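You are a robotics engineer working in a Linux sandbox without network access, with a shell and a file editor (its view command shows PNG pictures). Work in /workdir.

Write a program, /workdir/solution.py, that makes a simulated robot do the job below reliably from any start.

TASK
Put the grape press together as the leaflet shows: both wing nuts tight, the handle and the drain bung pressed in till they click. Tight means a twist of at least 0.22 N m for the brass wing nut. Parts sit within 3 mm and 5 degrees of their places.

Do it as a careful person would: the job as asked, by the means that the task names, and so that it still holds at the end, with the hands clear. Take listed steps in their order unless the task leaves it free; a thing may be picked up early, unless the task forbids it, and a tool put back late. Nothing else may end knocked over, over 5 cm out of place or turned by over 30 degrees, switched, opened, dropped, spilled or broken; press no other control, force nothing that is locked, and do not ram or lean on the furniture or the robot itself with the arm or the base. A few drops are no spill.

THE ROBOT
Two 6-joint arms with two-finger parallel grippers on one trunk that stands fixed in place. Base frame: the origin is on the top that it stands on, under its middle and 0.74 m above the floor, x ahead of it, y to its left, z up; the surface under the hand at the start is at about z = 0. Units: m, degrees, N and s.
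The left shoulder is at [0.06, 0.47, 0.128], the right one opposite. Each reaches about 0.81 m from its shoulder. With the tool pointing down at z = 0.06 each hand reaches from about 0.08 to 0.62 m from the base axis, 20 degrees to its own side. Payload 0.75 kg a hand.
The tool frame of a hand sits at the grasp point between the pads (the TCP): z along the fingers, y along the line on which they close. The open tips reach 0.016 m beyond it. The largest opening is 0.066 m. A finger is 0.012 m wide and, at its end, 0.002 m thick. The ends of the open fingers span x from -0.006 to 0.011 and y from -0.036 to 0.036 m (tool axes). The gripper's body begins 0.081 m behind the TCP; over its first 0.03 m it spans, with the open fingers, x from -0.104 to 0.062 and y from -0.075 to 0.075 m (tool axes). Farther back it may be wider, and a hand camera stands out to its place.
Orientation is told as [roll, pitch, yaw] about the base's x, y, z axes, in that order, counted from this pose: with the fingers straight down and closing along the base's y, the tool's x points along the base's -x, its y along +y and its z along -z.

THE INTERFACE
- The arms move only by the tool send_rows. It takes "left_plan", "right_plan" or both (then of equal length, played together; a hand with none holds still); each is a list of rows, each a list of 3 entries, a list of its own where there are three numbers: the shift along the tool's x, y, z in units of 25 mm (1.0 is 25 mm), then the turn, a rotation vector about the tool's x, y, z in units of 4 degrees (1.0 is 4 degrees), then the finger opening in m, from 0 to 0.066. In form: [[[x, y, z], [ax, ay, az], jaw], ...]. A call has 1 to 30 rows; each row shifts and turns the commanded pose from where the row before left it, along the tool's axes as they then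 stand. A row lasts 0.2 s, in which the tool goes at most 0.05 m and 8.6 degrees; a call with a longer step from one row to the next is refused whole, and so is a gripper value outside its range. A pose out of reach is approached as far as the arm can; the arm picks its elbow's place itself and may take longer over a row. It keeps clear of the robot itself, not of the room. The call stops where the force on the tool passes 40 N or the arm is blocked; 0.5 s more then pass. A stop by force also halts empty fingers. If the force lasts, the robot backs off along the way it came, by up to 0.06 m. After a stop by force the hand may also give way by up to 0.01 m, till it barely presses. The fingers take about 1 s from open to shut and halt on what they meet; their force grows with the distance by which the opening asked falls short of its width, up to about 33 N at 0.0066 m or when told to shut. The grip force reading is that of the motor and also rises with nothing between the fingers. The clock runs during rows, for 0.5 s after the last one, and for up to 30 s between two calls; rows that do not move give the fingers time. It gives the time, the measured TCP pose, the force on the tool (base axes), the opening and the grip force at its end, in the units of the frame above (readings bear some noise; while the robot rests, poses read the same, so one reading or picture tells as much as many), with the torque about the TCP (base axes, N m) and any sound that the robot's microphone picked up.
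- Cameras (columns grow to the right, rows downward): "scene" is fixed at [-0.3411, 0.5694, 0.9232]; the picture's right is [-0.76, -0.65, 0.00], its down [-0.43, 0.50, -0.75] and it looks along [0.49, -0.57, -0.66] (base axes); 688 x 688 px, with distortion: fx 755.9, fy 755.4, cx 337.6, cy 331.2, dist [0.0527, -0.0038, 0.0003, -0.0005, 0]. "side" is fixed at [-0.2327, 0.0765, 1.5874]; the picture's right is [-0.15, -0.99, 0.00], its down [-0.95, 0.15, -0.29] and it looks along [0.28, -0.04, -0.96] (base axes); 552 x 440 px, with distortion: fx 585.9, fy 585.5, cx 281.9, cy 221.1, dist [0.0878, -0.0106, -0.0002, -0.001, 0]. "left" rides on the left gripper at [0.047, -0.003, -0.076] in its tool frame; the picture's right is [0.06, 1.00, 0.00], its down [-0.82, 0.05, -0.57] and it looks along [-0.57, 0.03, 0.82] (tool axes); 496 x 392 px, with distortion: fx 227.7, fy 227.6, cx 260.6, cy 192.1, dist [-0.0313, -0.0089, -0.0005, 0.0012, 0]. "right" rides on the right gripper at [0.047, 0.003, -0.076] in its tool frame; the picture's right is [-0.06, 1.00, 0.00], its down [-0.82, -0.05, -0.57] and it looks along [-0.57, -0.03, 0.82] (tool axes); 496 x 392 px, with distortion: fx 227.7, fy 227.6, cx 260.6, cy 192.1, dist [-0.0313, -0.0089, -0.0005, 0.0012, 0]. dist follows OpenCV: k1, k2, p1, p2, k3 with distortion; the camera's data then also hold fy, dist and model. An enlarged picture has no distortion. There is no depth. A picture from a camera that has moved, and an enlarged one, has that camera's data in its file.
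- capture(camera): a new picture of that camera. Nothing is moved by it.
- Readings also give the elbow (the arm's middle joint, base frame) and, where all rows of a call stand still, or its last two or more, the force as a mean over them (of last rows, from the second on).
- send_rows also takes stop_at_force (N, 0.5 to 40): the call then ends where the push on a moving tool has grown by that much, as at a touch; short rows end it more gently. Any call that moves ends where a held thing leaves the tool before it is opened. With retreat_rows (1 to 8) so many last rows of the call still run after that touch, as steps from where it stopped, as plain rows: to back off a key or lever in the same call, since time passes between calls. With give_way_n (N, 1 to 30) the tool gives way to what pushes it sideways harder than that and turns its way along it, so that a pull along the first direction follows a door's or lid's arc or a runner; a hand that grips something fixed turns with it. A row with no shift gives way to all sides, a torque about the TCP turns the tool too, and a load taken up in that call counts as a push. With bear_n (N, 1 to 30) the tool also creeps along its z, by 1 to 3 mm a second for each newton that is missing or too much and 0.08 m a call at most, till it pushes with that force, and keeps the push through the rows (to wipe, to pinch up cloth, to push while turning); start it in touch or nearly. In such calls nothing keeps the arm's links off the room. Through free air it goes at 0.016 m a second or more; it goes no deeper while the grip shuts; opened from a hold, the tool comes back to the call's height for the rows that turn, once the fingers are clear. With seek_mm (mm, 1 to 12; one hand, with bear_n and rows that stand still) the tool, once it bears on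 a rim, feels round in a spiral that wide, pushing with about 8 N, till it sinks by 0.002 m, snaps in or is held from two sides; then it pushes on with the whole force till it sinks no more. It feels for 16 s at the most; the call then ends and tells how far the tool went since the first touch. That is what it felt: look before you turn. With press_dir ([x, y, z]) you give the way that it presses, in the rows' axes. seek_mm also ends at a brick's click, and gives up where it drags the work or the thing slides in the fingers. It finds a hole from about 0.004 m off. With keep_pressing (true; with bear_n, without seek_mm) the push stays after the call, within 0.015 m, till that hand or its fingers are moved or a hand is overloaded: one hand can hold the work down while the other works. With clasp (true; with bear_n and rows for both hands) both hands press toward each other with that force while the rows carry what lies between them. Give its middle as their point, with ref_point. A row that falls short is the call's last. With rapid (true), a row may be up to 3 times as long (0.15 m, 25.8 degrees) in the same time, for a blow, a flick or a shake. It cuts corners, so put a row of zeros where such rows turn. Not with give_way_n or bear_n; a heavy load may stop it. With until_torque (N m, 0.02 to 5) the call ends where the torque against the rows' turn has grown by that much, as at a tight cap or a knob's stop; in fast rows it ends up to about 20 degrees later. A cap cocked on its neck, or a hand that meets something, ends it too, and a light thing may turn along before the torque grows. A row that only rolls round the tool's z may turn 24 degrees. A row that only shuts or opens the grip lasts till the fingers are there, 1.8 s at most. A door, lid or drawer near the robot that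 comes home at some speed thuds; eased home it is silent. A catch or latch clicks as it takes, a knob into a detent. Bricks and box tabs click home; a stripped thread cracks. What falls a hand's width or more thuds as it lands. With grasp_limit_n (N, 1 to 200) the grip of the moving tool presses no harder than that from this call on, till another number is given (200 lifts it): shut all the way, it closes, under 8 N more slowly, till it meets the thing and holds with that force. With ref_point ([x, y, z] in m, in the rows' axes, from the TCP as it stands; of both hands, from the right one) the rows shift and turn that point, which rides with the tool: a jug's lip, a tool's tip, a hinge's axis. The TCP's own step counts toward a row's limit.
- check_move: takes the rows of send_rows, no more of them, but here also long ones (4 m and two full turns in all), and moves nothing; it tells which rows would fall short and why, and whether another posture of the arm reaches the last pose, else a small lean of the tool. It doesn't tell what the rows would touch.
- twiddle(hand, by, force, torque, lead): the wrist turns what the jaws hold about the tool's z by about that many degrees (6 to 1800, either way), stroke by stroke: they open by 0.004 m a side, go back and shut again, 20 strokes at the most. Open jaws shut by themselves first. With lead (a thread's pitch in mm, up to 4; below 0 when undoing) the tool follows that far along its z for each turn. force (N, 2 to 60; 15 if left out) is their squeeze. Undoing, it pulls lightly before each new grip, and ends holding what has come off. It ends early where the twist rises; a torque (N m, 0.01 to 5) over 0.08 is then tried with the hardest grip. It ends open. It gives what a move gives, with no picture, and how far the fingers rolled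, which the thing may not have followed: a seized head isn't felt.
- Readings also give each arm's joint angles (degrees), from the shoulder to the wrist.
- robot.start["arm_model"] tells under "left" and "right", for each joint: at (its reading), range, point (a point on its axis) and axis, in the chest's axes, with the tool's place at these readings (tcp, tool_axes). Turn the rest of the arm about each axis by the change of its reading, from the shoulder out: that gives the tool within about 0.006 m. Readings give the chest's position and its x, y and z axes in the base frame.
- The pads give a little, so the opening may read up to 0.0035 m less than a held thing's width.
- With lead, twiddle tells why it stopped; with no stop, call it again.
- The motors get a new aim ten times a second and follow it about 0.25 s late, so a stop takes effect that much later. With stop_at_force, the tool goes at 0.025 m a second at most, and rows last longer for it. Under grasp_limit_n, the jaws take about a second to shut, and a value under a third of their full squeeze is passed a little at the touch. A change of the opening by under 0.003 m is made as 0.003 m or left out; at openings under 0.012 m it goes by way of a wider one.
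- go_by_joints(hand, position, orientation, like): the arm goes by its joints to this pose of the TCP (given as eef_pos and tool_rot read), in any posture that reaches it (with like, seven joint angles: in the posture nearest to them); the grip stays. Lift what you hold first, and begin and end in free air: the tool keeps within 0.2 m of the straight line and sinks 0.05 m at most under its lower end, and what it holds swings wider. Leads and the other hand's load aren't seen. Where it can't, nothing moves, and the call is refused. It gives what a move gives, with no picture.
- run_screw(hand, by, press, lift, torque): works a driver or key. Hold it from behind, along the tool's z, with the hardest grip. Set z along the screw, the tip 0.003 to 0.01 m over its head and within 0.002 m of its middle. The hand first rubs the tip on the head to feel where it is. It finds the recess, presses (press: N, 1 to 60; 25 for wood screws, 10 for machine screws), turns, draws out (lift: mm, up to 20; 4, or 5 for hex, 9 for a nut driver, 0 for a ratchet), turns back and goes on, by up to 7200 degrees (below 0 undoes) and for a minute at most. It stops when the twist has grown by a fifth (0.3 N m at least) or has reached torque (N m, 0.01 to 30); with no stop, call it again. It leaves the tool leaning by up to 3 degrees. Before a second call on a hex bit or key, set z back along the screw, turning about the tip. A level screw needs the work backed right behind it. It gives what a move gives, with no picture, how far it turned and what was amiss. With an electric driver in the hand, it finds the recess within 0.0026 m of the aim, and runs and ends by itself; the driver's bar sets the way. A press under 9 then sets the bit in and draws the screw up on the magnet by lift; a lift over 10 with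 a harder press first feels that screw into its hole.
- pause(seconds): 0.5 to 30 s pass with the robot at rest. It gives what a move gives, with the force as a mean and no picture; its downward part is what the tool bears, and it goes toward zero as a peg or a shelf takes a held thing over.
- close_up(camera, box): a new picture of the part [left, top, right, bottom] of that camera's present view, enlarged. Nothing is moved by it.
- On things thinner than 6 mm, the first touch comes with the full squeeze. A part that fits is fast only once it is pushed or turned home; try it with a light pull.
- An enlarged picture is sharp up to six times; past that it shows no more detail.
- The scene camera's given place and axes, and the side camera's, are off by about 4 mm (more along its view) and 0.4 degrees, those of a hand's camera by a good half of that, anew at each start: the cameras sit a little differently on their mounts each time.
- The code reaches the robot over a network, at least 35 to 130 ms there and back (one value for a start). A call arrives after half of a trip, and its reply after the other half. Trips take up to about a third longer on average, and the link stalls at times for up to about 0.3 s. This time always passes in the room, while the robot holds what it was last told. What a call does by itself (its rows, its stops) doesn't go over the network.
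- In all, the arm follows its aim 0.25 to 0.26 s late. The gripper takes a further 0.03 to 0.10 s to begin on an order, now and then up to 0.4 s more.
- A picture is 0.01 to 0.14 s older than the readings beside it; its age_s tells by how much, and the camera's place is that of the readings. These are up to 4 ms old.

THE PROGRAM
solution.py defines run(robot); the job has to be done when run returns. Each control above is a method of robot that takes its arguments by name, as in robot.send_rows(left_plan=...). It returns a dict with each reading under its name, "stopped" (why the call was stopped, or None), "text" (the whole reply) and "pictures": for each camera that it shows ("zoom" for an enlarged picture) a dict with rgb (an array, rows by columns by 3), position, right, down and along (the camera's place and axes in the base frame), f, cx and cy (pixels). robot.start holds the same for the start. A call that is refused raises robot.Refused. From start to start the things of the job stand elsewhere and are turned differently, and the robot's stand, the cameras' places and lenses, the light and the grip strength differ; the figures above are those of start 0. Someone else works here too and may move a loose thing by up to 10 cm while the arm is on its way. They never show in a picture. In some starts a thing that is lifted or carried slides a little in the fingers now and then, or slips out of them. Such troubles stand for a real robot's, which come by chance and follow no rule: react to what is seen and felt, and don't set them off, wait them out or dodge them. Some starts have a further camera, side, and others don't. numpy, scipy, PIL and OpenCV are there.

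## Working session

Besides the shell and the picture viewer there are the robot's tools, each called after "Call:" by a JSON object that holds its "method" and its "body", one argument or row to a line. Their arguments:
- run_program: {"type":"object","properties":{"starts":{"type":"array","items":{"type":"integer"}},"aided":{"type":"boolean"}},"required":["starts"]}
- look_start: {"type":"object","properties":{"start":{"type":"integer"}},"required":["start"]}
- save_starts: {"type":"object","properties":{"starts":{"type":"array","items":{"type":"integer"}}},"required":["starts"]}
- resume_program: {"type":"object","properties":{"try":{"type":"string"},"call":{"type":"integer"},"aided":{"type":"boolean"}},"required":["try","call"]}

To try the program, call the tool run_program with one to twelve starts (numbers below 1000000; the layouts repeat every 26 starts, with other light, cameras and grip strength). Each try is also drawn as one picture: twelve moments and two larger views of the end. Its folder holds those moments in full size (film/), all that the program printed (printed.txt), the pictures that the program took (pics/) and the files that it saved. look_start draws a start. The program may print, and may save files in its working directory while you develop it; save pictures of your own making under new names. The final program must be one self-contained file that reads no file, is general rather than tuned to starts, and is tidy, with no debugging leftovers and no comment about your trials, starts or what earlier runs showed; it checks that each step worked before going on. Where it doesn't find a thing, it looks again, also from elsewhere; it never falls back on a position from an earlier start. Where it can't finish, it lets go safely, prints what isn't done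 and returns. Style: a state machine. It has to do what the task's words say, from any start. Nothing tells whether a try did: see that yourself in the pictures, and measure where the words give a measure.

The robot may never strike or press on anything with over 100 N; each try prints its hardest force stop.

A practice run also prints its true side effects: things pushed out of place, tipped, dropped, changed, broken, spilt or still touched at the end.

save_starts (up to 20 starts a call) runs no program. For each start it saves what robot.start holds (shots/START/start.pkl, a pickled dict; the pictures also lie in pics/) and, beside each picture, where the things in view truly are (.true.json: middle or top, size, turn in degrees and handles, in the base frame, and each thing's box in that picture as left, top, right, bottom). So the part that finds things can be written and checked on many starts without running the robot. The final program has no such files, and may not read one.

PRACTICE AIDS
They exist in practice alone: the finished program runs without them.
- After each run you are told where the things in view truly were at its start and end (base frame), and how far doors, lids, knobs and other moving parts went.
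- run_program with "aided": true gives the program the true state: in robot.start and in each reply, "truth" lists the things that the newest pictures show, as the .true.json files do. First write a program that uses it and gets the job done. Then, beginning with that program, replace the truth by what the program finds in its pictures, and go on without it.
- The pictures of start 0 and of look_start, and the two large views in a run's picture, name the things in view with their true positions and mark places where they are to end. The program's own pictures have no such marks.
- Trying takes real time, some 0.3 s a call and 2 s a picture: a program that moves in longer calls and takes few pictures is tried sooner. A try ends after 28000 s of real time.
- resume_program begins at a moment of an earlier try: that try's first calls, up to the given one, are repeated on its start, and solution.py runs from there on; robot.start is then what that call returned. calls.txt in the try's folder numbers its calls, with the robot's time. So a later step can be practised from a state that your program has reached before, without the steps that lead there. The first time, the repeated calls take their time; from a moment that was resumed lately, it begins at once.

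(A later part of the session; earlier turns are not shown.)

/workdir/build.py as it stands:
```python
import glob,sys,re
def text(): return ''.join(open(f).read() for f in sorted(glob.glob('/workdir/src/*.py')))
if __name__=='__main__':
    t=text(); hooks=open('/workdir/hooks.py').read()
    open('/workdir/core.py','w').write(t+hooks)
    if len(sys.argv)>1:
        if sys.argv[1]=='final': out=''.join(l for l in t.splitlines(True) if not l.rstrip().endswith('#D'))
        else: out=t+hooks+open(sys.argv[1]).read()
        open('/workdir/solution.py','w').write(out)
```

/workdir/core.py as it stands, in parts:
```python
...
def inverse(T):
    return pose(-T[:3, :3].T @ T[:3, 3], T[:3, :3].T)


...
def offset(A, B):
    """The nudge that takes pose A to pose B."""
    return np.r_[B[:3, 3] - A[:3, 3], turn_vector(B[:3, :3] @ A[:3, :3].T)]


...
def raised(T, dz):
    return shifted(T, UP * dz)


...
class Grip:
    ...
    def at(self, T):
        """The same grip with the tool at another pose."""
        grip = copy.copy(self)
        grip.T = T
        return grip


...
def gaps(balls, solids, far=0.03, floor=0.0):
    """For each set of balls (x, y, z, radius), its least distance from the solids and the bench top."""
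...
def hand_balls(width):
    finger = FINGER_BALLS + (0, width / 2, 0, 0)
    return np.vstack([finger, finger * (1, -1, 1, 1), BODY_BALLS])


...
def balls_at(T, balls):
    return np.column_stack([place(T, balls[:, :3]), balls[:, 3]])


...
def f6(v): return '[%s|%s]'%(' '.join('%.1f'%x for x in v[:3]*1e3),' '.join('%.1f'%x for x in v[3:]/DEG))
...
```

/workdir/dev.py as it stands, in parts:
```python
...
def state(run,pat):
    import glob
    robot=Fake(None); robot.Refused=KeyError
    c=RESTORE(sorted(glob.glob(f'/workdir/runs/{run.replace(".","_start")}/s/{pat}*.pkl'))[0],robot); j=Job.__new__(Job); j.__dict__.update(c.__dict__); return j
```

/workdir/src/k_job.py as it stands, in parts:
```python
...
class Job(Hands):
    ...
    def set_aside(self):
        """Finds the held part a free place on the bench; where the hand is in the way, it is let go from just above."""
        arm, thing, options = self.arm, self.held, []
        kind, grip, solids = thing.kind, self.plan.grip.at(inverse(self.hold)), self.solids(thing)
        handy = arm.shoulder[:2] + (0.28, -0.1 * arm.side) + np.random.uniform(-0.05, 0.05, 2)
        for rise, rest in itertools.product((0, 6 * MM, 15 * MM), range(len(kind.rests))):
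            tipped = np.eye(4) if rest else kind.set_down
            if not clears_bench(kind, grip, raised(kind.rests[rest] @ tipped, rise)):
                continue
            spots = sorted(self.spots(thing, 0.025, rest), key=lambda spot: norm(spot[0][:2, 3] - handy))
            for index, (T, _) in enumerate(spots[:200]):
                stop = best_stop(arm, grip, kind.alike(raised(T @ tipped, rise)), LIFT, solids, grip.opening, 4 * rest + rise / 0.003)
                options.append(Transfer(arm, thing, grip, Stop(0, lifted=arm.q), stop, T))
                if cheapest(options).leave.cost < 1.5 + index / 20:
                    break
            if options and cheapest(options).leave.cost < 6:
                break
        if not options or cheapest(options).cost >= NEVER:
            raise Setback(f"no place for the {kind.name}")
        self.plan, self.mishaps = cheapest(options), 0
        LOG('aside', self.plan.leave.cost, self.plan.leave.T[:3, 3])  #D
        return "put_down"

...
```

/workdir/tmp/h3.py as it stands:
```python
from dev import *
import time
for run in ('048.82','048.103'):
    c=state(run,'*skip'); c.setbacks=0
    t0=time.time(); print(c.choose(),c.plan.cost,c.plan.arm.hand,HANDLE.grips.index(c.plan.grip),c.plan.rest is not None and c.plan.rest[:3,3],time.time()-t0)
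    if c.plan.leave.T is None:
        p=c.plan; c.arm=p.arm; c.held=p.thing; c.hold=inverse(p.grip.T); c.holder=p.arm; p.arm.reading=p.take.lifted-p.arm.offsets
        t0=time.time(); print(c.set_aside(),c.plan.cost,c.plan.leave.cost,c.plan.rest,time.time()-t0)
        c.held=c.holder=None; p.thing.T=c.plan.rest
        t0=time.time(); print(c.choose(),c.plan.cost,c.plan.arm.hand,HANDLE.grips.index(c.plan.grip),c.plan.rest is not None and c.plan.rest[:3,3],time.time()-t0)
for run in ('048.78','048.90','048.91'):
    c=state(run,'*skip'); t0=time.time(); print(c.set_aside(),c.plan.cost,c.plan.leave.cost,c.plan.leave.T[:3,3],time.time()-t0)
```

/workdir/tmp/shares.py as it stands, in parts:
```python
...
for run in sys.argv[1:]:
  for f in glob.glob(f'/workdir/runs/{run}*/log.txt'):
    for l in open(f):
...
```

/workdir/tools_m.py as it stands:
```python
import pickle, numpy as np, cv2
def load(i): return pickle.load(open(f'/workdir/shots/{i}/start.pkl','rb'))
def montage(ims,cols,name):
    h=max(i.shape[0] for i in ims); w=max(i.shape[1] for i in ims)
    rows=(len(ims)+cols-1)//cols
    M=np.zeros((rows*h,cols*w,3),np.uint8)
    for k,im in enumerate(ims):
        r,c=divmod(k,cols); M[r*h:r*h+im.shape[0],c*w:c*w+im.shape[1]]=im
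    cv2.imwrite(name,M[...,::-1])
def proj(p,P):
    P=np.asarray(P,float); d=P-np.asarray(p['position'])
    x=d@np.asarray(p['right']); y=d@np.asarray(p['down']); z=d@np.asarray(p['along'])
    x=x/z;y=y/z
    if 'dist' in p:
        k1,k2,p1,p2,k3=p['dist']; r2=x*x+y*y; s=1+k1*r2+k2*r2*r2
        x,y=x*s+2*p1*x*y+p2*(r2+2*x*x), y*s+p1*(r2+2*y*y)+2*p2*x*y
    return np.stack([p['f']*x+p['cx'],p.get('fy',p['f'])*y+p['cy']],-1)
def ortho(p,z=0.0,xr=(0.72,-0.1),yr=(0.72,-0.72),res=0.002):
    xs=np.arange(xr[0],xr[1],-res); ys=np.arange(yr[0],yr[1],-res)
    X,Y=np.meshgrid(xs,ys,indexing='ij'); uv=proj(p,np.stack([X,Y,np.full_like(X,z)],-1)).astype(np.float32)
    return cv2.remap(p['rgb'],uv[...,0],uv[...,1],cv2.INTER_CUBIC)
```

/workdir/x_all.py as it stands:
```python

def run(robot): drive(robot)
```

```bash
cd /workdir && cat > tmp/h4.py <<'E'
from dev import *
import time
for run in ('048.78','048.90','048.91'):
    c=state(run,'*skip'); print(run,f6(offset(np.eye(4),c.hold)),'nut z in tool',c.hold[:3,2],'x',c.hold[:3,0],c.arm.width)
    grip=c.plan.grip.at(inverse(c.hold))
    print([gaps([balls_at(raised(np.eye(4),r)@grip.T,hand_balls(grip.opening))],[],floor=0)[0]*1e3 for r in (0,)])
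E
./py tmp/h4.py; for s in 78 90 91; do ./lg 048_start$s 120 | awk '/== right wing/{p=1} p' | grep -E " (hold|shut|at|over|gate|sway) " | awk '!(/hold/ && $1==last){print} {last=$1}' | head -12; done
```

```text
048.78 [3.3 5.5 7.2|121.3 122.6 -35.6] nut z in tool [-0.23 -0.33 -0.92] x [-0.05  0.94 -0.33] 0.0344
[np.float64(-16.949827931977914)]
048.90 [6.0 -6.7 7.4|-102.0 -93.4 6.6] nut z in tool [-0.51  0.43 -0.74] x [0.2  0.9  0.39] 0.035
[np.float64(-17.3177288074199)]
048.91 [3.2 -7.2 7.3|-108.8 -102.5 -15.4] nut z in tool [-0.2   0.49 -0.85] x [0.11 0.87 0.48] 0.0343
[np.float64(-19.172011182775506)]
638 1166 at [0.4 0.0 -0.4|0.1 -0.1 -0.1] q [-33.6  -16.44 152.08   0.56  44.56 -84.41]
639 1168 shut [-0.1 0.1 -0.3|0.1 -0.0 -0.1] 37.20 32.80
642 1174 hold wing nut [0.1 0.9 -3.9|-2.4 -0.2 -0.2] 0.72 514 w 37.20
645 1178 over [-0.4 0.2 9.2|0.1 0.1 0.1]
646 1180 gate [2.2 0.2 -1.0|0.5 -0.4 -0.1]
647 1180 hold wing nut [1.0 2.1 -3.7|-7.5 4.8 0.6] 0.76 493 w 36.00
648 1187 sway [2.2 -0.2 -4.4|-0.5 0.3 0.1]
649 1187 hold wing nut [1.7 1.6 -3.1|-4.8 9.1 0.5] 0.60 494 w 34.80
652 1192 hold wing nut [0.7 0.6 -1.4|-3.6 0.3 -1.2] 0.80 493 w 34.80
658 1200 hold wing nut [0.1 -0.0 -0.1|-0.3 0.3 -0.2] 0.78 488 w 34.80
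661 1204 over [-0.3 0.1 8.9|-0.1 0.2 -0.1]
662 1206 gate [-0.0 0.1 2.4|0.9 -0.7 -0.0]
657 1216 at [1.4 0.5 -1.5|0.2 0.2 0.2] q [-23.02  14.03 114.62   0.8   51.44 -15.9 ]
661 1221 shut [0.7 0.4 -0.4|0.2 -0.1 0.1] 39.50 33.00
664 1228 hold wing nut [0.7 -1.8 -0.0|7.3 0.3 -0.6] 0.71 508 w 38.80
669 1234 over [0.3 -0.1 9.3|0.0 -0.0 -0.1]
670 1236 gate [-2.2 1.1 -2.4|0.1 0.3 0.3]
671 1236 hold wing nut [0.6 -2.1 -3.3|7.3 0.5 0.7] 0.75 493 w 37.20
672 1243 sway [-1.3 -0.2 -5.0|-0.4 0.9 0.1]
673 1243 hold wing nut [1.1 -1.6 -3.3|5.2 5.5 -0.6] 0.72 497 w 36.10
676 1248 hold wing nut [-0.1 -0.1 0.3|1.4 0.0 0.6] 0.78 506 w 36.10
682 1256 hold wing nut [0.0 -0.1 -0.1|0.3 -0.2 0.2] 0.78 510 w 36.10
687 1264 over [0.2 0.2 9.3|-0.0 0.0 -0.1]
688 1266 gate [-0.9 2.2 -0.9|0.6 0.2 -0.2]
629 1136 at [1.1 1.2 0.9|-0.0 0.4 0.1] q [ 98.7   -3.42 138.02   1.23  44.77 -15.29]
631 1139 shut [0.4 0.6 0.5|0.1 0.2 0.6] 38.50 33.00
634 1145 hold wing nut [0.8 -1.2 -1.5|5.6 -0.2 -0.1] 0.69 512 w 38.50
641 1154 over [1.2 0.9 11.3|0.3 -0.0 -0.4]
642 1156 gate [-0.4 2.5 -2.4|0.3 -0.2 0.3]
643 1156 hold wing nut [-1.0 -1.8 -2.1|5.8 -0.7 -1.1] 0.56 486 w 36.10
644 1163 sway [0.6 3.3 -2.0|-0.4 0.2 -0.3]
645 1163 hold wing nut [2.0 -1.9 -5.1|7.8 3.3 0.4] 0.66 497 w 35.40
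648 1169 hold wing nut [-0.1 -0.3 0.1|2.3 -0.3 1.4] 0.74 500 w 35.40
654 1176 hold wing nut [-0.0 -0.0 0.1|-0.0 0.1 -0.2] 0.78 501 w 35.40
661 1187 over [1.5 1.7 13.0|0.3 -0.4 0.0]
662 1189 gate [1.1 1.3 2.0|0.7 -0.4 0.0]
```

```bash
cd /workdir && sed -i 's/itertools.product((0, 6 \* MM, 15 \* MM), range/itertools.product(np.array([0, 6, 14, 26]) * MM, range/' src/k_job.py && for f in runs/0{16,2*,3*,4*}_start*/log.txt; do grep -H -A14 "left the tool" $f | grep -E "left the tool|snap held|search " | grep -v "!!" | cut -c6-175 | sed -e 's/\/log.txt//' -e 's/stopped in row.*tool;//' -e 's/array//g' | head -6; done
```

```text
044_start53:325 606 SETBACK take stave 11   ['grasp', 'line', 'follow']
044_start53-328 606 snap held left [0.19 0.31 0.15] w 0.00
044_start53-346 629 search stave [(0.63, ([0.19, 0.31, 0.06]), ([ 0., -0.,  1.]))] near [0.19 0.31 0.15]
044_start53:403 734 SETBACK insert eared hoop   ['lower', 'settle', 'follow']
044_start53-406 735 snap held left [0.29 0.09 0.22] w 0.00
044_start53-424 761 search eared hoop [] near [0.29 0.09 0.22]
044_start61:911 1682 SETBACK take handle   ['grasp', 'move', 'go']
044_start64:77 180 SETBACK take stave 1   ['grasp', 'line', 'follow']
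044_start64-80 180 snap held left [0.36 0.09 0.1 ] w 9.70
044_start64:435 828 SETBACK put_down eared hoop   ['go', 'travel', 'follow']
044_start64-438 829 snap held left [0.37 0.21 0.12] w 0.00
044_start64-456 853 search eared hoop [(0.43, ([0.44, 0.12, 0.01]), ([-0.,  0.,  1.]))] near [0.37 0.21 0.12]
044_start64:474 892 SETBACK put_down eared hoop  ['go', 'travel', 'follow']
044_start68:684 1209 SETBACK take follower   ['grasp', 'line', 'follow']
044_start68-687 1210 snap held left [ 0.13 -0.03  0.11] w 0.00
044_start68-705 1239 search follower [(0.71, ([ 0.13, -0.03,  0.03]), ([ 0., -0.,  1.]))] near [ 0.13 -0.03  0.11]
044_start68-728 1282 search follower [(0.71, ([0.14, 0.02, 0.03]), ([ 0., -0.,  1.]))] near [ 0.13 -0.03  0.03]
048_start102:407 748 SETBACK insert top hoop  ['travel', 'follow', 'track']
048_start102-410 749 snap held right [ 0.42 -0.23  0.23] w 0.00
048_start102-429 772 search top hoop [(0.72, ([ 0.43, -0.22,  0.01]), ([-0., -0.,  1.]))] near [ 0.42 -0.23  0.23]
```

```bash
cd /workdir && cat src/g_find.py | sed -n 1,100p; sed -n 60,140p src/h_cell.py
```

```text
# ---------------------------------------------------------------- finding things on the bench

CELL = 0.004
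BENCH = np.array([(-0.075, -0.76), (0.66, 0.76)])


def seen_from_above(mesh, rest):
    """A mesh at rest as small masks, one for each material and height: +1 on it, -0.7 around it."""
    tri = place(rest, mesh.corners)[mesh.faces]
    reach = math.ceil(np.hypot(tri[..., 0], tri[..., 1]).max() / CELL) + 4
    x, y = (np.mgrid[-reach:reach + 1, -reach:reach + 1] + 0.01) * CELL
    top, material = np.full(x.shape, -1.0), np.zeros(x.shape, int)
    for corners, made_of in zip(tri, mesh.material):
        a, b, c = corners
        area = (b[0] - a[0]) * (c[1] - a[1]) - (b[1] - a[1]) * (c[0] - a[0])
        if area > 1e-9:
            w = [((u[0] - x) * (v[1] - y) - (u[1] - y) * (v[0] - x)) / area for u, v in ((b, c), (c, a), (a, b))]
            z = w[0] * a[2] + w[1] * b[2] + w[2] * c[2]
            hit = (np.minimum.reduce(w) >= 0) & (z > top)
            top[hit], material[hit] = z[hit], made_of
    away, nearest = distance_transform_edt(top < 0, return_indices=True)
    storey = max(0.012, top.max() / 8)
    level, material = np.round(top / storey)[tuple(nearest)], material[tuple(nearest)]
    inside, around = (away == 0) & (material != STEEL), (away > 1.5) & (away < 3.2)
    weight = inside / inside.sum() - 0.7 * around / around.sum()
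    groups = {(m, h) for m, h in zip(material[inside].tolist(), level[inside].tolist())}
    return [(m, h * storey, np.float32(weight * ((material == m) & (level == h)))) for m, h in sorted(groups)]


class Survey:
    """Colour maps of a part of the bench, put together from several views, and the things that they show."""

    def __init__(self, views, area=BENCH):
        low, high = np.maximum(area[0], BENCH[0]), np.minimum(area[1], BENCH[1])
        self.grid = np.stack(np.meshgrid(*map(np.arange, low, high, (CELL, CELL)), indexing="ij"), -1)
        self.views = views
        self.masks = [np.ones(view.picture.size[::-1], np.float32) for view in views]

    def explain(self, mesh, T):
        """Leaves the pixels of a known thing out of the maps."""
        for view, mask in zip(self.views, self.masks):
            tri = triangles_in_view([(mesh, view.to_camera @ T)])
            tri = tri[(tri[..., 2] > 0.02).all(1)]
            shape = np.zeros(mask.shape, np.uint8)
            for corners in np.round(view.picture.pixels(tri)).astype(np.int32):
                cv2.fillConvexPoly(shape, corners, 1)
            reach = 1 + 2 * math.ceil(min(2 * MM * view.scale(T[:3, 3]), 12))
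            mask[cv2.dilate(shape, np.ones((reach, reach))) > 0] = 0

    def layer(self, material, z):
        points = np.concatenate([self.grid, np.full(self.grid.shape[:2] + (1,), z)], 2)
        total, count = 0.0, 0.02
        for view, mask in zip(self.views, self.masks):
            uv, weight = view.sight(points)
            fresh = cv2.remap(mask, uv, None, cv2.INTER_NEAREST)
            total = total + weight * fresh * cv2.remap(view.picture.likeness(material), uv, None, cv2.INTER_LINEAR)
            count = count + weight * (0.1 + 0.9 * fresh)
        return np.float32(total / count)

    def places(self, kind, rest, count):
        """The best few (score, pose) pairs for a kind of thing in one of its resting poses."""
        period = 2 * math.pi / max(1, kind.turns if rest[2, 2] > 0.9 else 1)
        steps = 1 if rest[2, 2] > 0.9 and not kind.turns else math.ceil(period * max(kind.radius, 0.02) / 0.012)
        yaws = np.arange(-24, 25, 4) * DEG if kind is LEAFLET else np.arange(steps) * period / steps
        masks, scores = [(self.layer(material, z), mask) for material, z, mask in seen_from_above(kind.mesh, rest)], []
        size = len(masks[0][1])
        for yaw in yaws:
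            M = cv2.getRotationMatrix2D(((size - 1) / 2,) * 2, yaw / DEG, 1)
            scores.append(sum(cv2.filter2D(layer, -1, cv2.warpAffine(mask, M, (size, size)),
                                           borderType=cv2.BORDER_REPLICATE) for layer, mask in masks))
        best, which, found = np.max(scores, 0), np.argmax(scores, 0), []
        for _ in range(count):
            cell = np.unravel_index(np.argmax(best), best.shape)
            found.append((float(best[cell]), flat_pose(*self.grid[cell], yaws[which[cell]]) @ rest))
            best[np.linalg.norm(self.grid - self.grid[cell], axis=2) < max(0.025, 0.6 * kind.radius)] = -1
        return found

    def check(self, kind, T, looks=3):
        """Fits the edges of a thing in the views that show it best; gives the share found and the pose."""
        points = place(T, kind.balls[None, ::3, :3])
        weights = [view.sight(points)[1].mean() for view in self.views]
        views = [self.views[k] for k in np.argsort(weights)[::-1][:looks] if weights[k] > 0]
        doubt = max(4, 40 * kind.radius)
        cov = about(spread((doubt, doubt, 0.5), (0.3, 0.3, max(2, 0.3 / kind.radius))), T[:3, 3] - place(T, kind.centre))
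        starts = [T] if T[2, 2] > 0.9 else [T, spun(T, place(T, kind.centre), math.pi)]
        results = [(0.0, T)]
        for start in starts if views else ():
            fits = [find_pose(kind.mesh, start, cov, [view], 1, 400) for view in views]
            shares = np.array([fit.share * min(1.0, fit.count / 25) for fit in fits])
            nudge = shares ** 3 @ [offset(start, fit.T) for fit in fits] / max((shares ** 3).sum(), 1e-9)
            results.append((float(shares.mean()), nudged(start, nudge)))
        return max(results, key=lambda result: result[0])

    def find(self, kind, tries=5):
        """The likeliest places of a thing, best first, each as a score from 0 to 1 and a pose."""
        seeds = sorted((seed for rest in kind.rests for seed in self.places(kind, rest, tries)), key=lambda seed: -seed[0])
        found = [(0.0, None)]
        for score, T in seeds[:tries]:
            if score > max(0.15, 0.7 * seeds[0][0]):

    def survey(self, targets):
        """Pictures of places on the bench, each by the nearer arm, and those of the fixed cameras."""
        for arm in self.arms:
            for x, y in targets:
                if (y >= 0) == (arm.side > 0) and self.hover(arm, np.array([x, y, 0])):
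                    self.pictures.append(arm.photo())
            self.go_high(arm, self.home(arm))
        self.pictures += [self.fixed_photo(name) for name in self.fixed_cameras]

    def find_base(self):
        views = [self.view(picture) for picture in self.pictures]
        fits = []
        for group in [views] + [[view] for view in views]:
            for score, T in Survey(group).places(BASE, np.eye(4), 1):
                if score > 0.35:
                    fits += [(find_pose(BASE.mesh, T, spread((10, 10, 6), (2, 2, 5)), [view]), view) for view in group[:1]]
        fit, view = max(fits, key=lambda pair: pair[0].share * min(1, pair[0].count / 250)
                        + 0.2 * (pair[1].picture.arm is None))
        self.calibration = Calibration(self.arms, flat_pose(*fit.T[:2, 3], yaw_of(fit.T)))
        for arm in self.arms:
            self.calibration.add_fingers(arm, [picture for picture in self.pictures if picture.arm is arm])
        return fit

    def sight_base(self, picture, blockers=(), least=0.42):
        """Fits the base in a hand camera's picture and, if it shows well, improves the calibration."""
        calibration = self.calibration
        doubt = calibration.doubt(picture.arm, picture.reading)
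        wide = np.trace(doubt[:3, :3]) > (5 * MM) ** 2
        fit = find_pose(BASE.mesh, calibration.base, doubt + spread(1.5, 0.5), [self.view(picture, blockers)],
                        tries=4 if wide else 1, samples=5000 if wide else 300)
        good = fit.share > least and fit.count > 150
        if good:
            calibration.add(picture.arm, picture.reading, fit)
        return fit if good else None

    def calibrate(self, arm, wanted=7):
        calibration, seen = self.calibration, 0
        options = self.high_viewpoints(arm, calibration.base[:3, 3] + UP * 0.03, (0.3, 0.34))
        noise = np.linalg.inv(spread((0.3, 0.3, 0.8), 0.25))

        def worth(q):
            gain = np.linalg.slogdet(np.eye(6) + noise @ calibration.doubt(arm, q - arm.offsets))[1]
            time = travel_time(arm, arm.q, q)
            return (gain if seen else 0) - 0.35 * time - 0.05 * time ** 2
        while options and seen < wanted:
            q = options.pop(int(np.argmax([worth(q) for q in options])))
            if arm.allows(q) and self.go_high(arm, q):
                self.pictures.append(arm.photo())
                seen += self.sight_base(self.pictures[-1]) is not None
        return seen

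    def find_things(self):
        survey = Survey([self.view(picture) for picture in self.pictures])
        self.base = Thing(BASE, self.calibration.base)
        self.things = [self.base]
        survey.explain(BASE.mesh, self.base.T)
        for kind in (LEAFLET, FULL_RACK, FULL_RACK, BEAM, FOLLOWER, HOOP, TOP, CRADLE, HANDLE, BLOCK, NUT, NUT, BUNG):
            score, T = survey.find(kind)[0]
            LOG('find', kind.name, score)  #D
            if score > (0.2 if kind.grips else 0.3):
                survey.explain(kind.mesh, T)
                self.things.append(Thing(RACK if kind is FULL_RACK else kind, T))
                if kind is FULL_RACK:
                    self.things += [Thing(STAVE, T @ pose(np.r_[at, RACK_FLOOR_Z] * MM)) for at in POCKETS]
            elif kind.grips:
                self.lost.append((Thing(kind, np.eye(4)), None))
        self.pictures = []

    def all(self, kind):
        return [thing for thing in self.things if thing.kind is kind]

    def loose(self, kind):
        return [thing for thing in self.all(kind) if thing.seat is None]

    def solids(self, *without):
        return STAND + [solid for thing in self.things if thing not in without for solid in thing.solids()]

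    def blockers(self, *without):
        return [(thing.kind.mesh, thing.T) for thing in self.things if thing not in without]
```

```bash
cd /workdir && python3 build.py x_all.py; cat tmp/f3.py | head -30; time ./py tmp/h3.py
```

```text
from dev import *
import core,time
for run in sys.argv[1:]:
    c,pics=run_cell(run); old=list(c.things); c.pictures=pics; c.lost=[]; sc=[]
    core.LOG=lambda *a: sc.append('%s %.2f'%(a[1][:4],a[2]))
    c.find_things(); d=[]
    for t in c.things:
        if t.kind is STAVE: continue
        e=min([norm(o.centre-t.centre) for o in old if o.kind is t.kind] or [9])
        if e>0.004: d.append('%s %.0f'%(t.kind.name,e*1e3))
    print(run,len(pics),' '.join(sc[3:]),'DIFF',d,'LOST',[t.kind.name for t,_ in c.lost],flush=True)
take 0.4773845957347158 left 8 False 4.078092575073242
put_down 4.4968355229239165 4.0 [[ 1.    0.    0.    0.22]
 [ 0.    0.   -1.    0.32]
 [ 0.    1.    0.    0.01]
 [ 0.    0.    0.    1.  ]] 1.9844346046447754
take 0.5719729249268066 left 10 [0.1  0.09 0.  ] 3.8214542865753174
take 0.7054662868159929 left 18 [0.34 0.54 0.  ] 1.861525535583496
put_down 8.7968718813535 8.666666666666668 [ 0.37 -0.3   0.03] 3.3324193954467773
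put_down 8.761885311320237 8.666666666666668 [ 0.34 -0.27  0.03] 2.9924252033233643
put_down 8.767648147764874 8.666666666666668 [ 0.34 -0.21  0.03] 0.989276647567749
real	0m19.557s
user	0m20.351s
sys	0m0.211s
```

```bash
cd /workdir && (./py tmp/f3.py 048_start78 048_start91 048_start84 & ./py tmp/f3.py 048_start102 048_start90 048_start87; wait)
```

```text
048_start102 21 beam 0.73 foll 0.70 eare 0.59 top  0.69 crad 0.68 hand 0.73 bloc 0.82 wing 0.52 wing 0.49 bung 0.71 DIFF [] LOST []
048_start78 22 beam 0.70 foll 0.70 eare 0.51 top  0.69 crad 0.61 hand 0.54 bloc 0.83 wing 0.65 wing 0.61 bung 0.70 DIFF ['leaflet 4'] LOST []
048_start90 22 beam 0.75 foll 0.72 eare 0.52 top  0.73 crad 0.54 hand 0.70 bloc 0.85 wing 0.58 wing 0.34 bung 0.69 DIFF [] LOST []
048_start91 21 beam 0.70 foll 0.72 eare 0.50 top  0.67 crad 0.66 hand 0.69 bloc 0.81 wing 0.45 wing 0.40 bung 0.57 DIFF ['leaflet 4'] LOST []
048_start84 20 beam 0.74 foll 0.67 eare 0.61 top  0.71 crad 0.45 hand 0.60 bloc 0.87 wing 0.54 wing 0.49 bung 0.71 DIFF [] LOST []
048_start87 21 beam 0.71 foll 0.72 eare 0.45 top  0.65 crad 0.69 hand 0.68 bloc 0.79 wing 0.64 wing 0.63 bung 0.69 DIFF [] LOST []
```

Call:
{"method": "run_program", "body": {
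  "starts": [105,106,107,109,111,112,114,115,118,120,123,125]
}}

```text
start 105: the program ran to its end; ended at 1725 s after 850 calls; force stops 0; side effects: none; picture: runs/049_start105/film.png
truly, at the start (base frame, m): oak stave middle [0.187, 0.308, 0.066], turned -84.0 degrees; oak stave middle [0.239, 0.313, 0.066], turned -84.0 degrees; oak stave middle [0.192, 0.262, 0.066], turned -84.0 degrees; oak stave middle [0.244, 0.267, 0.066], turned -84.0 degrees; oak stave middle [0.197, 0.216, 0.066], turned -84.0 degrees; oak stave middle [0.249, 0.222, 0.066], turned -84.0 degrees; oak stave middle [0.218, -0.187, 0.066], turned -98.0 degrees; oak stave middle [0.269, -0.193, 0.066], turned -98.0 degrees; oak stave middle [0.212, -0.232, 0.066], turned -98.0 degrees; oak stave middle [0.263, -0.239, 0.066], turned -98.0 degrees; oak stave middle [0.206, -0.278, 0.066], turned -98.0 degrees; oak stave middle [0.257, -0.285, 0.066], turned -98.0 degrees; black eared hoop middle [0.394, 0.188, 0.008], turned -83.0 degrees; tinned top hoop middle [0.418, -0.279, 0.01], turned -63.0 degrees; press follower middle [0.235, -0.547, 0.042], turned 29.0 degrees; red press beam middle [0.513, 0.456, 0.044], turned -101.0 degrees
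truly, at the end (base frame, m): oak stave middle [0.239, -0.015, 0.07], turned -165.0 degrees; oak stave middle [0.31, 0.056, 0.07], turned -105.0 degrees; oak stave middle [0.254, 0.041, 0.07], turned -45.0 degrees; oak stave middle [0.335, 0.041, 0.07], turned -135.0 degrees; oak stave middle [0.254, -0.041, 0.07], turned -135.0 degrees; oak stave middle [0.28, 0.056, 0.07], turned -75.0 degrees; oak stave middle [0.28, -0.057, 0.07], turned -105.0 degrees; oak stave middle [0.31, -0.056, 0.07], turned 105.0 degrees; oak stave middle [0.336, -0.041, 0.07], turned -45.0 degrees; oak stave middle [0.239, 0.015, 0.07], turned -15.0 degrees; oak stave middle [0.351, 0.015, 0.07], turned -165.0 degrees; oak stave middle [0.351, -0.015, 0.07], turned -15.0 degrees; black eared hoop middle [0.295, -0.001, 0.07], turned -90.0 degrees; tinned top hoop middle [0.294, 0.0, 0.121], turned -120.0 degrees; press follower middle [0.295, -0.002, 0.072], turned 15.0 degrees; red press beam middle [0.294, 0.001, 0.163], turned -90.0 degrees
Setback in take: the wing nut lies another way
END 20 t 1725

start 106: the program ran to its end; ended at 1710 s after 827 calls; force stops 0; side effects: none; picture: runs/049_start106/film.png
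truly, at the start (base frame, m): oak stave middle [0.171, 0.124, 0.066], turned -59.0 degrees; oak stave middle [0.216, 0.151, 0.066], turned -59.0 degrees; oak stave middle [0.194, 0.084, 0.066], turned -59.0 degrees; oak stave middle [0.239, 0.111, 0.066], turned -59.0 degrees; oak stave middle [0.218, 0.045, 0.066], turned -59.0 degrees; oak stave middle [0.263, 0.072, 0.066], turned -59.0 degrees; oak stave middle [0.221, -0.333, 0.066], turned -90.0 degrees; oak stave middle [0.273, -0.334, 0.066], turned -90.0 degrees; oak stave middle [0.221, -0.379, 0.066], turned -90.0 degrees; oak stave middle [0.273, -0.38, 0.066], turned -90.0 degrees; oak stave middle [0.221, -0.425, 0.066], turned -90.0 degrees; oak stave middle [0.273, -0.426, 0.066], turned -90.0 degrees; black eared hoop middle [0.397, 0.106, 0.008], turned -90.0 degrees; tinned top hoop middle [0.402, -0.251, 0.01], turned 6.0 degrees; press follower middle [0.396, -0.452, 0.042], turned 98.0 degrees; red press beam middle [0.529, 0.338, 0.044], turned -65.0 degrees
truly, at the end (base frame, m): oak stave middle [0.31, -0.044, 0.07], turned -105.0 degrees; oak stave middle [0.254, -0.141, 0.07], turned -135.0 degrees; oak stave middle [0.28, -0.156, 0.07], turned -105.0 degrees; oak stave middle [0.28, -0.044, 0.07], turned -75.0 degrees; oak stave middle [0.254, -0.059, 0.07], turned -45.0 degrees; oak stave middle [0.239, -0.085, 0.07], turned -14.0 degrees; oak stave middle [0.31, -0.156, 0.07], turned -74.0 degrees; oak stave middle [0.351, -0.115, 0.07], turned -15.0 degrees; oak stave middle [0.336, -0.059, 0.07], turned -135.0 degrees; oak stave middle [0.24, -0.115, 0.07], turned 15.0 degrees; oak stave middle [0.336, -0.141, 0.07], turned -45.0 degrees; oak stave middle [0.351, -0.085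, 0.07], turned 15.0 degrees; black eared hoop middle [0.294, -0.099, 0.07], turned -90.0 degrees; tinned top hoop middle [0.296, -0.101, 0.121], turned 142.0 degrees; press follower middle [0.295, -0.101, 0.072], turned 98.0 degrees; red press beam middle [0.295, -0.1, 0.163], turned 90.0 degrees
Setback in take: the hand does not get to the beam
END 20 t 1710

start 107: the program ran to its end; ended at 1772 s after 829 calls; force stops 0; side effects: none; picture: runs/049_start107/film.png
truly, at the start (base frame, m): oak stave middle [0.1, 0.126, 0.066], turned -87.0 degrees; oak stave middle [0.152, 0.129, 0.066], turned -87.0 degrees; oak stave middle [0.103, 0.08, 0.066], turned -87.0 degrees; oak stave middle [0.154, 0.083, 0.066], turned -87.0 degrees; oak stave middle [0.105, 0.034, 0.066], turned -87.0 degrees; oak stave middle [0.157, 0.037, 0.066], turned -87.0 degrees; oak stave middle [0.217, -0.283, 0.066], turned -90.0 degrees; oak stave middle [0.269, -0.283, 0.066], turned -90.0 degrees; oak stave middle [0.217, -0.329, 0.066], turned -90.0 degrees; oak stave middle [0.269, -0.329, 0.066], turned -90.0 degrees; oak stave middle [0.217, -0.375, 0.066], turned -90.0 degrees; oak stave middle [0.269, -0.375, 0.066], turned -90.0 degrees; black eared hoop middle [0.413, 0.118, 0.008], turned -92.0 degrees; tinned top hoop middle [0.403, -0.277, 0.01], turned -145.0 degrees; press follower middle [0.547, -0.471, 0.042], turned -140.0 degrees; red press beam middle [0.218, -0.048, 0.044], turned -7.0 degrees
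truly, at the end (base frame, m): oak stave middle [0.239, -0.115, 0.07], turned 15.0 degrees; oak stave middle [0.254, -0.141, 0.07], turned -135.0 degrees; oak stave middle [0.239, -0.085, 0.07], turned -15.0 degrees; oak stave middle [0.31, -0.044, 0.07], turned -105.0 degrees; oak stave middle [0.336, -0.141, 0.07], turned -45.0 degrees; oak stave middle [0.28, -0.044, 0.07], turned -75.0 degrees; oak stave middle [0.254, -0.059, 0.07], turned -45.0 degrees; oak stave middle [0.28, -0.156, 0.07], turned -105.0 degrees; oak stave middle [0.31, -0.156, 0.07], turned -75.0 degrees; oak stave middle [0.351, -0.115, 0.07], turned -15.0 degrees; oak stave middle [0.336, -0.059, 0.07], turned -135.0 degrees; oak stave middle [0.351, -0.085, 0.07], turned 15.0 degrees; black eared hoop middle [0.295, -0.1, 0.07], turned -90.0 degrees; tinned top hoop middle [0.296, -0.101, 0.121], turned 22.0 degrees; press follower middle [0.295, -0.099, 0.072], turned -140.0 degrees; red press beam middle [0.295, -0.1, 0.163], turned -90.0 degrees
Setback in take: out of reach
END 20 t 1772

start 109: the program ran to its end; ended at 2316 s after 1172 calls; force stops 0; side effects: none; picture: runs/049_start109/film.png
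truly, at the start (base frame, m): oak stave middle [0.153, 0.087, 0.066], turned -77.0 degrees; oak stave middle [0.203, 0.098, 0.066], turned -77.0 degrees; oak stave middle [0.163, 0.042, 0.066], turned -77.0 degrees; oak stave middle [0.213, 0.053, 0.066], turned -77.0 degrees; oak stave middle [0.173, -0.003, 0.066], turned -77.0 degrees; oak stave middle [0.223, 0.008, 0.066], turned -77.0 degrees; oak stave middle [0.113, -0.206, 0.066], turned -76.0 degrees; oak stave middle [0.163, -0.194, 0.066], turned -76.0 degrees; oak stave middle [0.124, -0.251, 0.066], turned -76.0 degrees; oak stave middle [0.174, -0.238, 0.066], turned -76.0 degrees; oak stave middle [0.134, -0.295, 0.066], turned -76.0 degrees; oak stave middle [0.185, -0.283, 0.066], turned -76.0 degrees; black eared hoop middle [0.416, 0.011, 0.008], turned -96.0 degrees; tinned top hoop middle [0.367, -0.323, 0.01], turned -56.0 degrees; press follower middle [0.461, -0.523, 0.042], turned 69.0 degrees; red press beam middle [0.336, 0.325, 0.056], turned -22.0 degrees
truly, at the end (base frame, m): oak stave middle [0.28, -0.156, 0.07], turned 75.0 degrees; oak stave middle [0.31, -0.044, 0.07], turned -105.0 degrees; oak stave middle [0.254, -0.059, 0.07], turned -45.0 degrees; oak stave middle [0.28, -0.044, 0.07], turned -75.0 degrees; oak stave middle [0.351, -0.115, 0.07], turned -15.0 degrees; oak stave middle [0.239, -0.085, 0.07], turned -15.0 degrees; oak stave middle [0.239, -0.115, 0.07], turned -165.0 degrees; oak stave middle [0.336, -0.141, 0.07], turned -45.0 degrees; oak stave middle [0.254, -0.141, 0.07], turned -135.0 degrees; oak stave middle [0.351, -0.085, 0.07], turned 15.0 degrees; oak stave middle [0.336, -0.059, 0.07], turned -135.0 degrees; oak stave middle [0.31, -0.156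, 0.07], turned -75.0 degrees; black eared hoop middle [0.295, -0.1, 0.07], turned -90.0 degrees; tinned top hoop middle [0.295, -0.1, 0.121], turned -98.0 degrees; press follower middle [0.297, -0.099, 0.072], turned 72.0 degrees; red press beam middle [0.295, -0.099, 0.163], turned 90.0 degrees
Setback in screw: the wing nut is not where it was
Setback in screw: the wing nut is not where it was
Setback in screw: the wing nut is not where it was
Setback in search: the wing nut is not to be found
Setback in search: the wing nut is not to be found
Setback in search: the wing nut is not to be found
SKIP left wing nut
Setback in take: the fingers missed the handle
Setback in choose: no way to take the handle
Setback in put_down: stopped in row 18 (right hand): the held thing le
Setback in search: the bung is not to be found
Setback in search: the bung is not to be found
Setback in search: the bung is not to be found
SKIP bung
END 20 t 2316

start 111: the program ran to its end; ended at 1771 s after 848 calls; force stops 0; side effects: none; picture: runs/049_start111/film.png
truly, at the start (base frame, m): oak stave middle [0.234, 0.266, 0.066], turned -93.0 degrees; oak stave middle [0.286, 0.264, 0.066], turned -93.0 degrees; oak stave middle [0.232, 0.22, 0.066], turned -93.0 degrees; oak stave middle [0.284, 0.218, 0.066], turned -93.0 degrees; oak stave middle [0.23, 0.174, 0.066], turned -93.0 degrees; oak stave middle [0.282, 0.172, 0.066], turned -93.0 degrees; oak stave middle [0.134, -0.135, 0.066], turned -121.0 degrees; oak stave middle [0.179, -0.162, 0.066], turned -121.0 degrees; oak stave middle [0.111, -0.175, 0.066], turned -121.0 degrees; oak stave middle [0.155, -0.202, 0.066], turned -121.0 degrees; oak stave middle [0.087, -0.215, 0.066], turned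 -121.0 degrees; oak stave middle [0.132, -0.241, 0.066], turned -121.0 degrees; black eared hoop middle [0.395, 0.165, 0.008], turned -90.0 degrees; tinned top hoop middle [0.335, -0.287, 0.01], turned -79.0 degrees; press follower middle [0.528, -0.386, 0.042], turned 101.0 degrees; red press beam middle [0.145, 0.112, 0.044], turned -101.0 degrees
truly, at the end (base frame, m): oak stave middle [0.239, -0.035, 0.07], turned 165.0 degrees; oak stave middle [0.254, -0.009, 0.07], turned 135.0 degrees; oak stave middle [0.28, 0.006, 0.07], turned -75.0 degrees; oak stave middle [0.239, -0.065, 0.07], turned -165.0 degrees; oak stave middle [0.254, -0.091, 0.07], turned -135.0 degrees; oak stave middle [0.336, -0.009, 0.07], turned -135.0 degrees; oak stave middle [0.31, 0.005, 0.07], turned -105.0 degrees; oak stave middle [0.28, -0.106, 0.07], turned -105.0 degrees; oak stave middle [0.31, -0.106, 0.07], turned 105.0 degrees; oak stave middle [0.351, -0.035, 0.07], turned 15.0 degrees; oak stave middle [0.351, -0.065, 0.07], turned -14.0 degrees; oak stave middle [0.336, -0.091, 0.07], turned -45.0 degrees; black eared hoop middle [0.295, -0.051, 0.07], turned -90.0 degrees; tinned top hoop middle [0.295, -0.05, 0.121], turned 144.0 degrees; press follower middle [0.295, -0.052, 0.072], turned 162.0 degrees; red press beam middle [0.295, -0.051, 0.163], turned 90.0 degrees
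END 20 t 1771

start 112: the program ran to its end; ended at 2001 s after 937 calls; force stops 0; side effects: none; picture: runs/049_start112/film.png
truly, at the start (base frame, m): oak stave middle [0.127, 0.121, 0.066], turned -57.0 degrees; oak stave middle [0.171, 0.149, 0.066], turned -57.0 degrees; oak stave middle [0.152, 0.082, 0.066], turned -57.0 degrees; oak stave middle [0.196, 0.111, 0.066], turned -57.0 degrees; oak stave middle [0.178, 0.044, 0.066], turned -57.0 degrees; oak stave middle [0.221, 0.072, 0.066], turned -57.0 degrees; oak stave middle [0.204, -0.331, 0.066], turned -87.0 degrees; oak stave middle [0.256, -0.329, 0.066], turned -87.0 degrees; oak stave middle [0.206, -0.377, 0.066], turned -87.0 degrees; oak stave middle [0.258, -0.374, 0.066], turned -87.0 degrees; oak stave middle [0.209, -0.423, 0.066], turned -87.0 degrees; oak stave middle [0.261, -0.42, 0.066], turned -87.0 degrees; black eared hoop middle [0.406, 0.112, 0.008], turned -80.0 degrees; tinned top hoop middle [0.414, -0.235, 0.01], turned -79.0 degrees; press follower middle [0.47, -0.492, 0.042], turned 85.0 degrees; red press beam middle [0.319, 0.41, 0.044], turned 45.0 degrees
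truly, at the end (base frame, m): oak stave middle [0.31, -0.044, 0.07], turned -105.0 degrees; oak stave middle [0.254, -0.141, 0.07], turned 45.0 degrees; oak stave middle [0.254, -0.059, 0.07], turned -45.0 degrees; oak stave middle [0.28, -0.156, 0.07], turned -105.0 degrees; oak stave middle [0.351, -0.115, 0.07], turned 165.0 degrees; oak stave middle [0.28, -0.044, 0.07], turned -75.0 degrees; oak stave middle [0.336, -0.059, 0.07], turned -136.0 degrees; oak stave middle [0.239, -0.085, 0.07], turned -15.0 degrees; oak stave middle [0.31, -0.156, 0.07], turned -75.0 degrees; oak stave middle [0.239, -0.115, 0.07], turned 15.0 degrees; oak stave middle [0.336, -0.141, 0.07], turned -45.0 degrees; oak stave middle [0.351, -0.085, 0.07], turned 15.0 degrees; black eared hoop middle [0.295, -0.099, 0.07], turned -90.0 degrees; tinned top hoop middle [0.294, -0.1, 0.121], turned 57.0 degrees; press follower middle [0.295, -0.099, 0.072], turned 85.0 degrees; red press beam middle [0.295, -0.101, 0.163], turned 90.0 degrees
END 20 t 2001

start 114: the program ran to its end; ended at 1794 s after 839 calls; force stops 0; side effects: none; picture: runs/049_start114/film.png
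truly, at the start (base frame, m): oak stave middle [0.115, 0.068, 0.066], turned -52.0 degrees; oak stave middle [0.156, 0.101, 0.066], turned -52.0 degrees; oak stave middle [0.144, 0.032, 0.066], turned -52.0 degrees; oak stave middle [0.185, 0.064, 0.066], turned -52.0 degrees; oak stave middle [0.172, -0.004, 0.066], turned -52.0 degrees; oak stave middle [0.213, 0.028, 0.066], turned -52.0 degrees; oak stave middle [0.232, -0.322, 0.066], turned -89.0 degrees; oak stave middle [0.284, -0.32, 0.066], turned -89.0 degrees; oak stave middle [0.233, -0.368, 0.066], turned -89.0 degrees; oak stave middle [0.285, -0.366, 0.066], turned -89.0 degrees; oak stave middle [0.234, -0.414, 0.066], turned -89.0 degrees; oak stave middle [0.286, -0.412, 0.066], turned -89.0 degrees; black eared hoop middle [0.405, 0.088, 0.008], turned -87.0 degrees; tinned top hoop middle [0.481, -0.476, 0.01], turned -13.0 degrees; press follower middle [0.189, -0.595, 0.042], turned 97.0 degrees; red press beam middle [0.133, 0.316, 0.044], turned -139.0 degrees
truly, at the end (base frame, m): oak stave middle [0.31, -0.044, 0.07], turned -105.0 degrees; oak stave middle [0.28, -0.156, 0.07], turned -105.0 degrees; oak stave middle [0.254, -0.141, 0.07], turned -135.0 degrees; oak stave middle [0.28, -0.044, 0.07], turned -75.0 degrees; oak stave middle [0.254, -0.059, 0.07], turned -45.0 degrees; oak stave middle [0.239, -0.085, 0.07], turned -16.0 degrees; oak stave middle [0.31, -0.156, 0.07], turned -75.0 degrees; oak stave middle [0.351, -0.115, 0.07], turned -15.0 degrees; oak stave middle [0.336, -0.059, 0.07], turned -135.0 degrees; oak stave middle [0.239, -0.115, 0.07], turned 15.0 degrees; oak stave middle [0.336, -0.141, 0.07], turned -45.0 degrees; oak stave middle [0.351, -0.085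, 0.07], turned 15.0 degrees; black eared hoop middle [0.295, -0.099, 0.07], turned -90.0 degrees; tinned top hoop middle [0.295, -0.101, 0.121], turned 149.0 degrees; press follower middle [0.295, -0.101, 0.072], turned -9.0 degrees; red press beam middle [0.295, -0.101, 0.163], turned 90.0 degrees
END 20 t 1794

start 115: the program ran to its end; ended at 1808 s after 842 calls; force stops 0; side effects: none; picture: runs/049_start115/film.png
truly, at the start (base frame, m): oak stave middle [0.133, 0.226, 0.066], turned -98.0 degrees; oak stave middle [0.184, 0.219, 0.066], turned -98.0 degrees; oak stave middle [0.126, 0.181, 0.066], turned -98.0 degrees; oak stave middle [0.178, 0.174, 0.066], turned -98.0 degrees; oak stave middle [0.12, 0.135, 0.066], turned -98.0 degrees; oak stave middle [0.171, 0.128, 0.066], turned -98.0 degrees; oak stave middle [0.07, -0.166, 0.066], turned -61.0 degrees; oak stave middle [0.115, -0.141, 0.066], turned -61.0 degrees; oak stave middle [0.092, -0.206, 0.066], turned -61.0 degrees; oak stave middle [0.137, -0.181, 0.066], turned -61.0 degrees; oak stave middle [0.114, -0.247, 0.066], turned -61.0 degrees; oak stave middle [0.16, -0.222, 0.066], turned -61.0 degrees; black eared hoop middle [0.395, 0.21, 0.008], turned -88.0 degrees; tinned top hoop middle [0.443, -0.186, 0.01], turned -89.0 degrees; press follower middle [0.498, -0.359, 0.042], turned -174.0 degrees; red press beam middle [0.503, 0.262, 0.044], turned 10.0 degrees
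truly, at the end (base frame, m): oak stave middle [0.31, 0.056, 0.07], turned -105.0 degrees; oak stave middle [0.24, -0.015, 0.07], turned -165.0 degrees; oak stave middle [0.336, 0.041, 0.07], turned -135.0 degrees; oak stave middle [0.254, -0.041, 0.07], turned -135.0 degrees; oak stave middle [0.254, 0.041, 0.07], turned -45.0 degrees; oak stave middle [0.28, 0.056, 0.07], turned -75.0 degrees; oak stave middle [0.336, -0.041, 0.07], turned -45.0 degrees; oak stave middle [0.28, -0.056, 0.07], turned -105.0 degrees; oak stave middle [0.35, -0.015, 0.07], turned -15.0 degrees; oak stave middle [0.239, 0.015, 0.07], turned -15.0 degrees; oak stave middle [0.351, 0.015, 0.07], turned -165.0 degrees; oak stave middle [0.31, -0.056, 0.07], turned 105.0 degrees; black eared hoop middle [0.295, 0.0, 0.07], turned -90.0 degrees; tinned top hoop middle [0.295, 0.0, 0.121], turned 31.0 degrees; press follower middle [0.295, 0.0, 0.072], turned -95.0 degrees; red press beam middle [0.295, 0.0, 0.163], turned -90.0 degrees
END 20 t 1808

start 118: the program ran to its end; ended at 1807 s after 875 calls; force stops 0; side effects: none; picture: runs/049_start118/film.png
truly, at the start (base frame, m): oak stave middle [0.125, 0.185, 0.066], turned -114.0 degrees; oak stave middle [0.172, 0.164, 0.066], turned -114.0 degrees; oak stave middle [0.106, 0.143, 0.066], turned -114.0 degrees; oak stave middle [0.153, 0.122, 0.066], turned -114.0 degrees; oak stave middle [0.087, 0.101, 0.066], turned -114.0 degrees; oak stave middle [0.134, 0.08, 0.066], turned -114.0 degrees; oak stave middle [0.21, -0.172, 0.066], turned -110.0 degrees; oak stave middle [0.259, -0.19, 0.066], turned -110.0 degrees; oak stave middle [0.194, -0.215, 0.066], turned -110.0 degrees; oak stave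 middle [0.243, -0.233, 0.066], turned -110.0 degrees; oak stave middle [0.178, -0.259, 0.066], turned -110.0 degrees; oak stave middle [0.227, -0.276, 0.066], turned -110.0 degrees; black eared hoop middle [0.395, 0.215, 0.008], turned -90.0 degrees; tinned top hoop middle [0.434, -0.188, 0.01], turned -1.0 degrees; press follower middle [0.407, -0.439, 0.042], turned 76.0 degrees; red press beam middle [0.355, 0.115, 0.044], turned -74.0 degrees
truly, at the end (base frame, m): oak stave middle [0.31, 0.056, 0.07], turned -105.0 degrees; oak stave middle [0.239, -0.015, 0.07], turned -165.0 degrees; oak stave middle [0.254, 0.041, 0.07], turned -46.0 degrees; oak stave middle [0.28, 0.055, 0.07], turned -75.0 degrees; oak stave middle [0.254, -0.041, 0.07], turned 45.0 degrees; oak stave middle [0.336, 0.041, 0.07], turned -135.0 degrees; oak stave middle [0.28, -0.056, 0.07], turned -105.0 degrees; oak stave middle [0.351, 0.015, 0.07], turned 15.0 degrees; oak stave middle [0.31, -0.056, 0.07], turned 105.0 degrees; oak stave middle [0.351, -0.015, 0.07], turned -15.0 degrees; oak stave middle [0.336, -0.041, 0.07], turned -45.0 degrees; oak stave middle [0.239, 0.015, 0.07], turned -15.0 degrees; black eared hoop middle [0.296, 0.001, 0.07], turned -90.0 degrees; tinned top hoop middle [0.295, -0.001, 0.121], turned 134.0 degrees; press follower middle [0.296, 0.001, 0.072], turned 151.0 degrees; red press beam middle [0.295, 0.001, 0.163], turned -90.0 degrees
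END 20 t 1807

start 120: the program ran to its end; ended at 1951 s after 918 calls; force stops 0; side effects: none; picture: runs/049_start120/film.png
truly, at the start (base frame, m): oak stave middle [0.179, 0.321, 0.066], turned -106.0 degrees; oak stave middle [0.229, 0.307, 0.066], turned -106.0 degrees; oak stave middle [0.166, 0.277, 0.066], turned -106.0 degrees; oak stave middle [0.216, 0.262, 0.066], turned -106.0 degrees; oak stave middle [0.153, 0.233, 0.066], turned -106.0 degrees; oak stave middle [0.203, 0.218, 0.066], turned -106.0 degrees; oak stave middle [0.246, -0.1, 0.066], turned -129.0 degrees; oak stave middle [0.286, -0.133, 0.066], turned -129.0 degrees; oak stave middle [0.217, -0.136, 0.066], turned -129.0 degrees; oak stave middle [0.257, -0.169, 0.066], turned -129.0 degrees; oak stave middle [0.188, -0.171, 0.066], turned -129.0 degrees; oak stave middle [0.228, -0.204, 0.066], turned -129.0 degrees; black eared hoop middle [0.402, 0.25, 0.008], turned 106.0 degrees; tinned top hoop middle [0.428, -0.059, 0.01], turned -94.0 degrees; press follower middle [0.429, -0.213, 0.042], turned -88.0 degrees; red press beam middle [0.475, 0.536, 0.044], turned -87.0 degrees
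truly, at the end (base frame, m): oak stave middle [0.31, 0.044, 0.07], turned -75.0 degrees; oak stave middle [0.336, 0.059, 0.07], turned 135.0 degrees; oak stave middle [0.31, 0.156, 0.07], turned -105.0 degrees; oak stave middle [0.351, 0.085, 0.07], turned 165.0 degrees; oak stave middle [0.351, 0.115, 0.07], turned 15.0 degrees; oak stave middle [0.336, 0.141, 0.07], turned -135.0 degrees; oak stave middle [0.254, 0.059, 0.07], turned -135.0 degrees; oak stave middle [0.28, 0.044, 0.07], turned -105.0 degrees; oak stave middle [0.28, 0.156, 0.07], turned -75.0 degrees; oak stave middle [0.239, 0.115, 0.07], turned -15.0 degrees; oak stave middle [0.254, 0.141, 0.07], turned -45.0 degrees; oak stave middle [0.239, 0.085, 0.07], turned 15.0 degrees; black eared hoop middle [0.295, 0.1, 0.07], turned 90.0 degrees; tinned top hoop middle [0.295, 0.101, 0.121], turned -49.0 degrees; press follower middle [0.296, 0.099, 0.072], turned 152.0 degrees; red press beam middle [0.296, 0.1, 0.163], turned -90.0 degrees
END 20 t 1951

start 123: the simulator could not run this start; take another

start 125: the simulator could not run this start; take another
```

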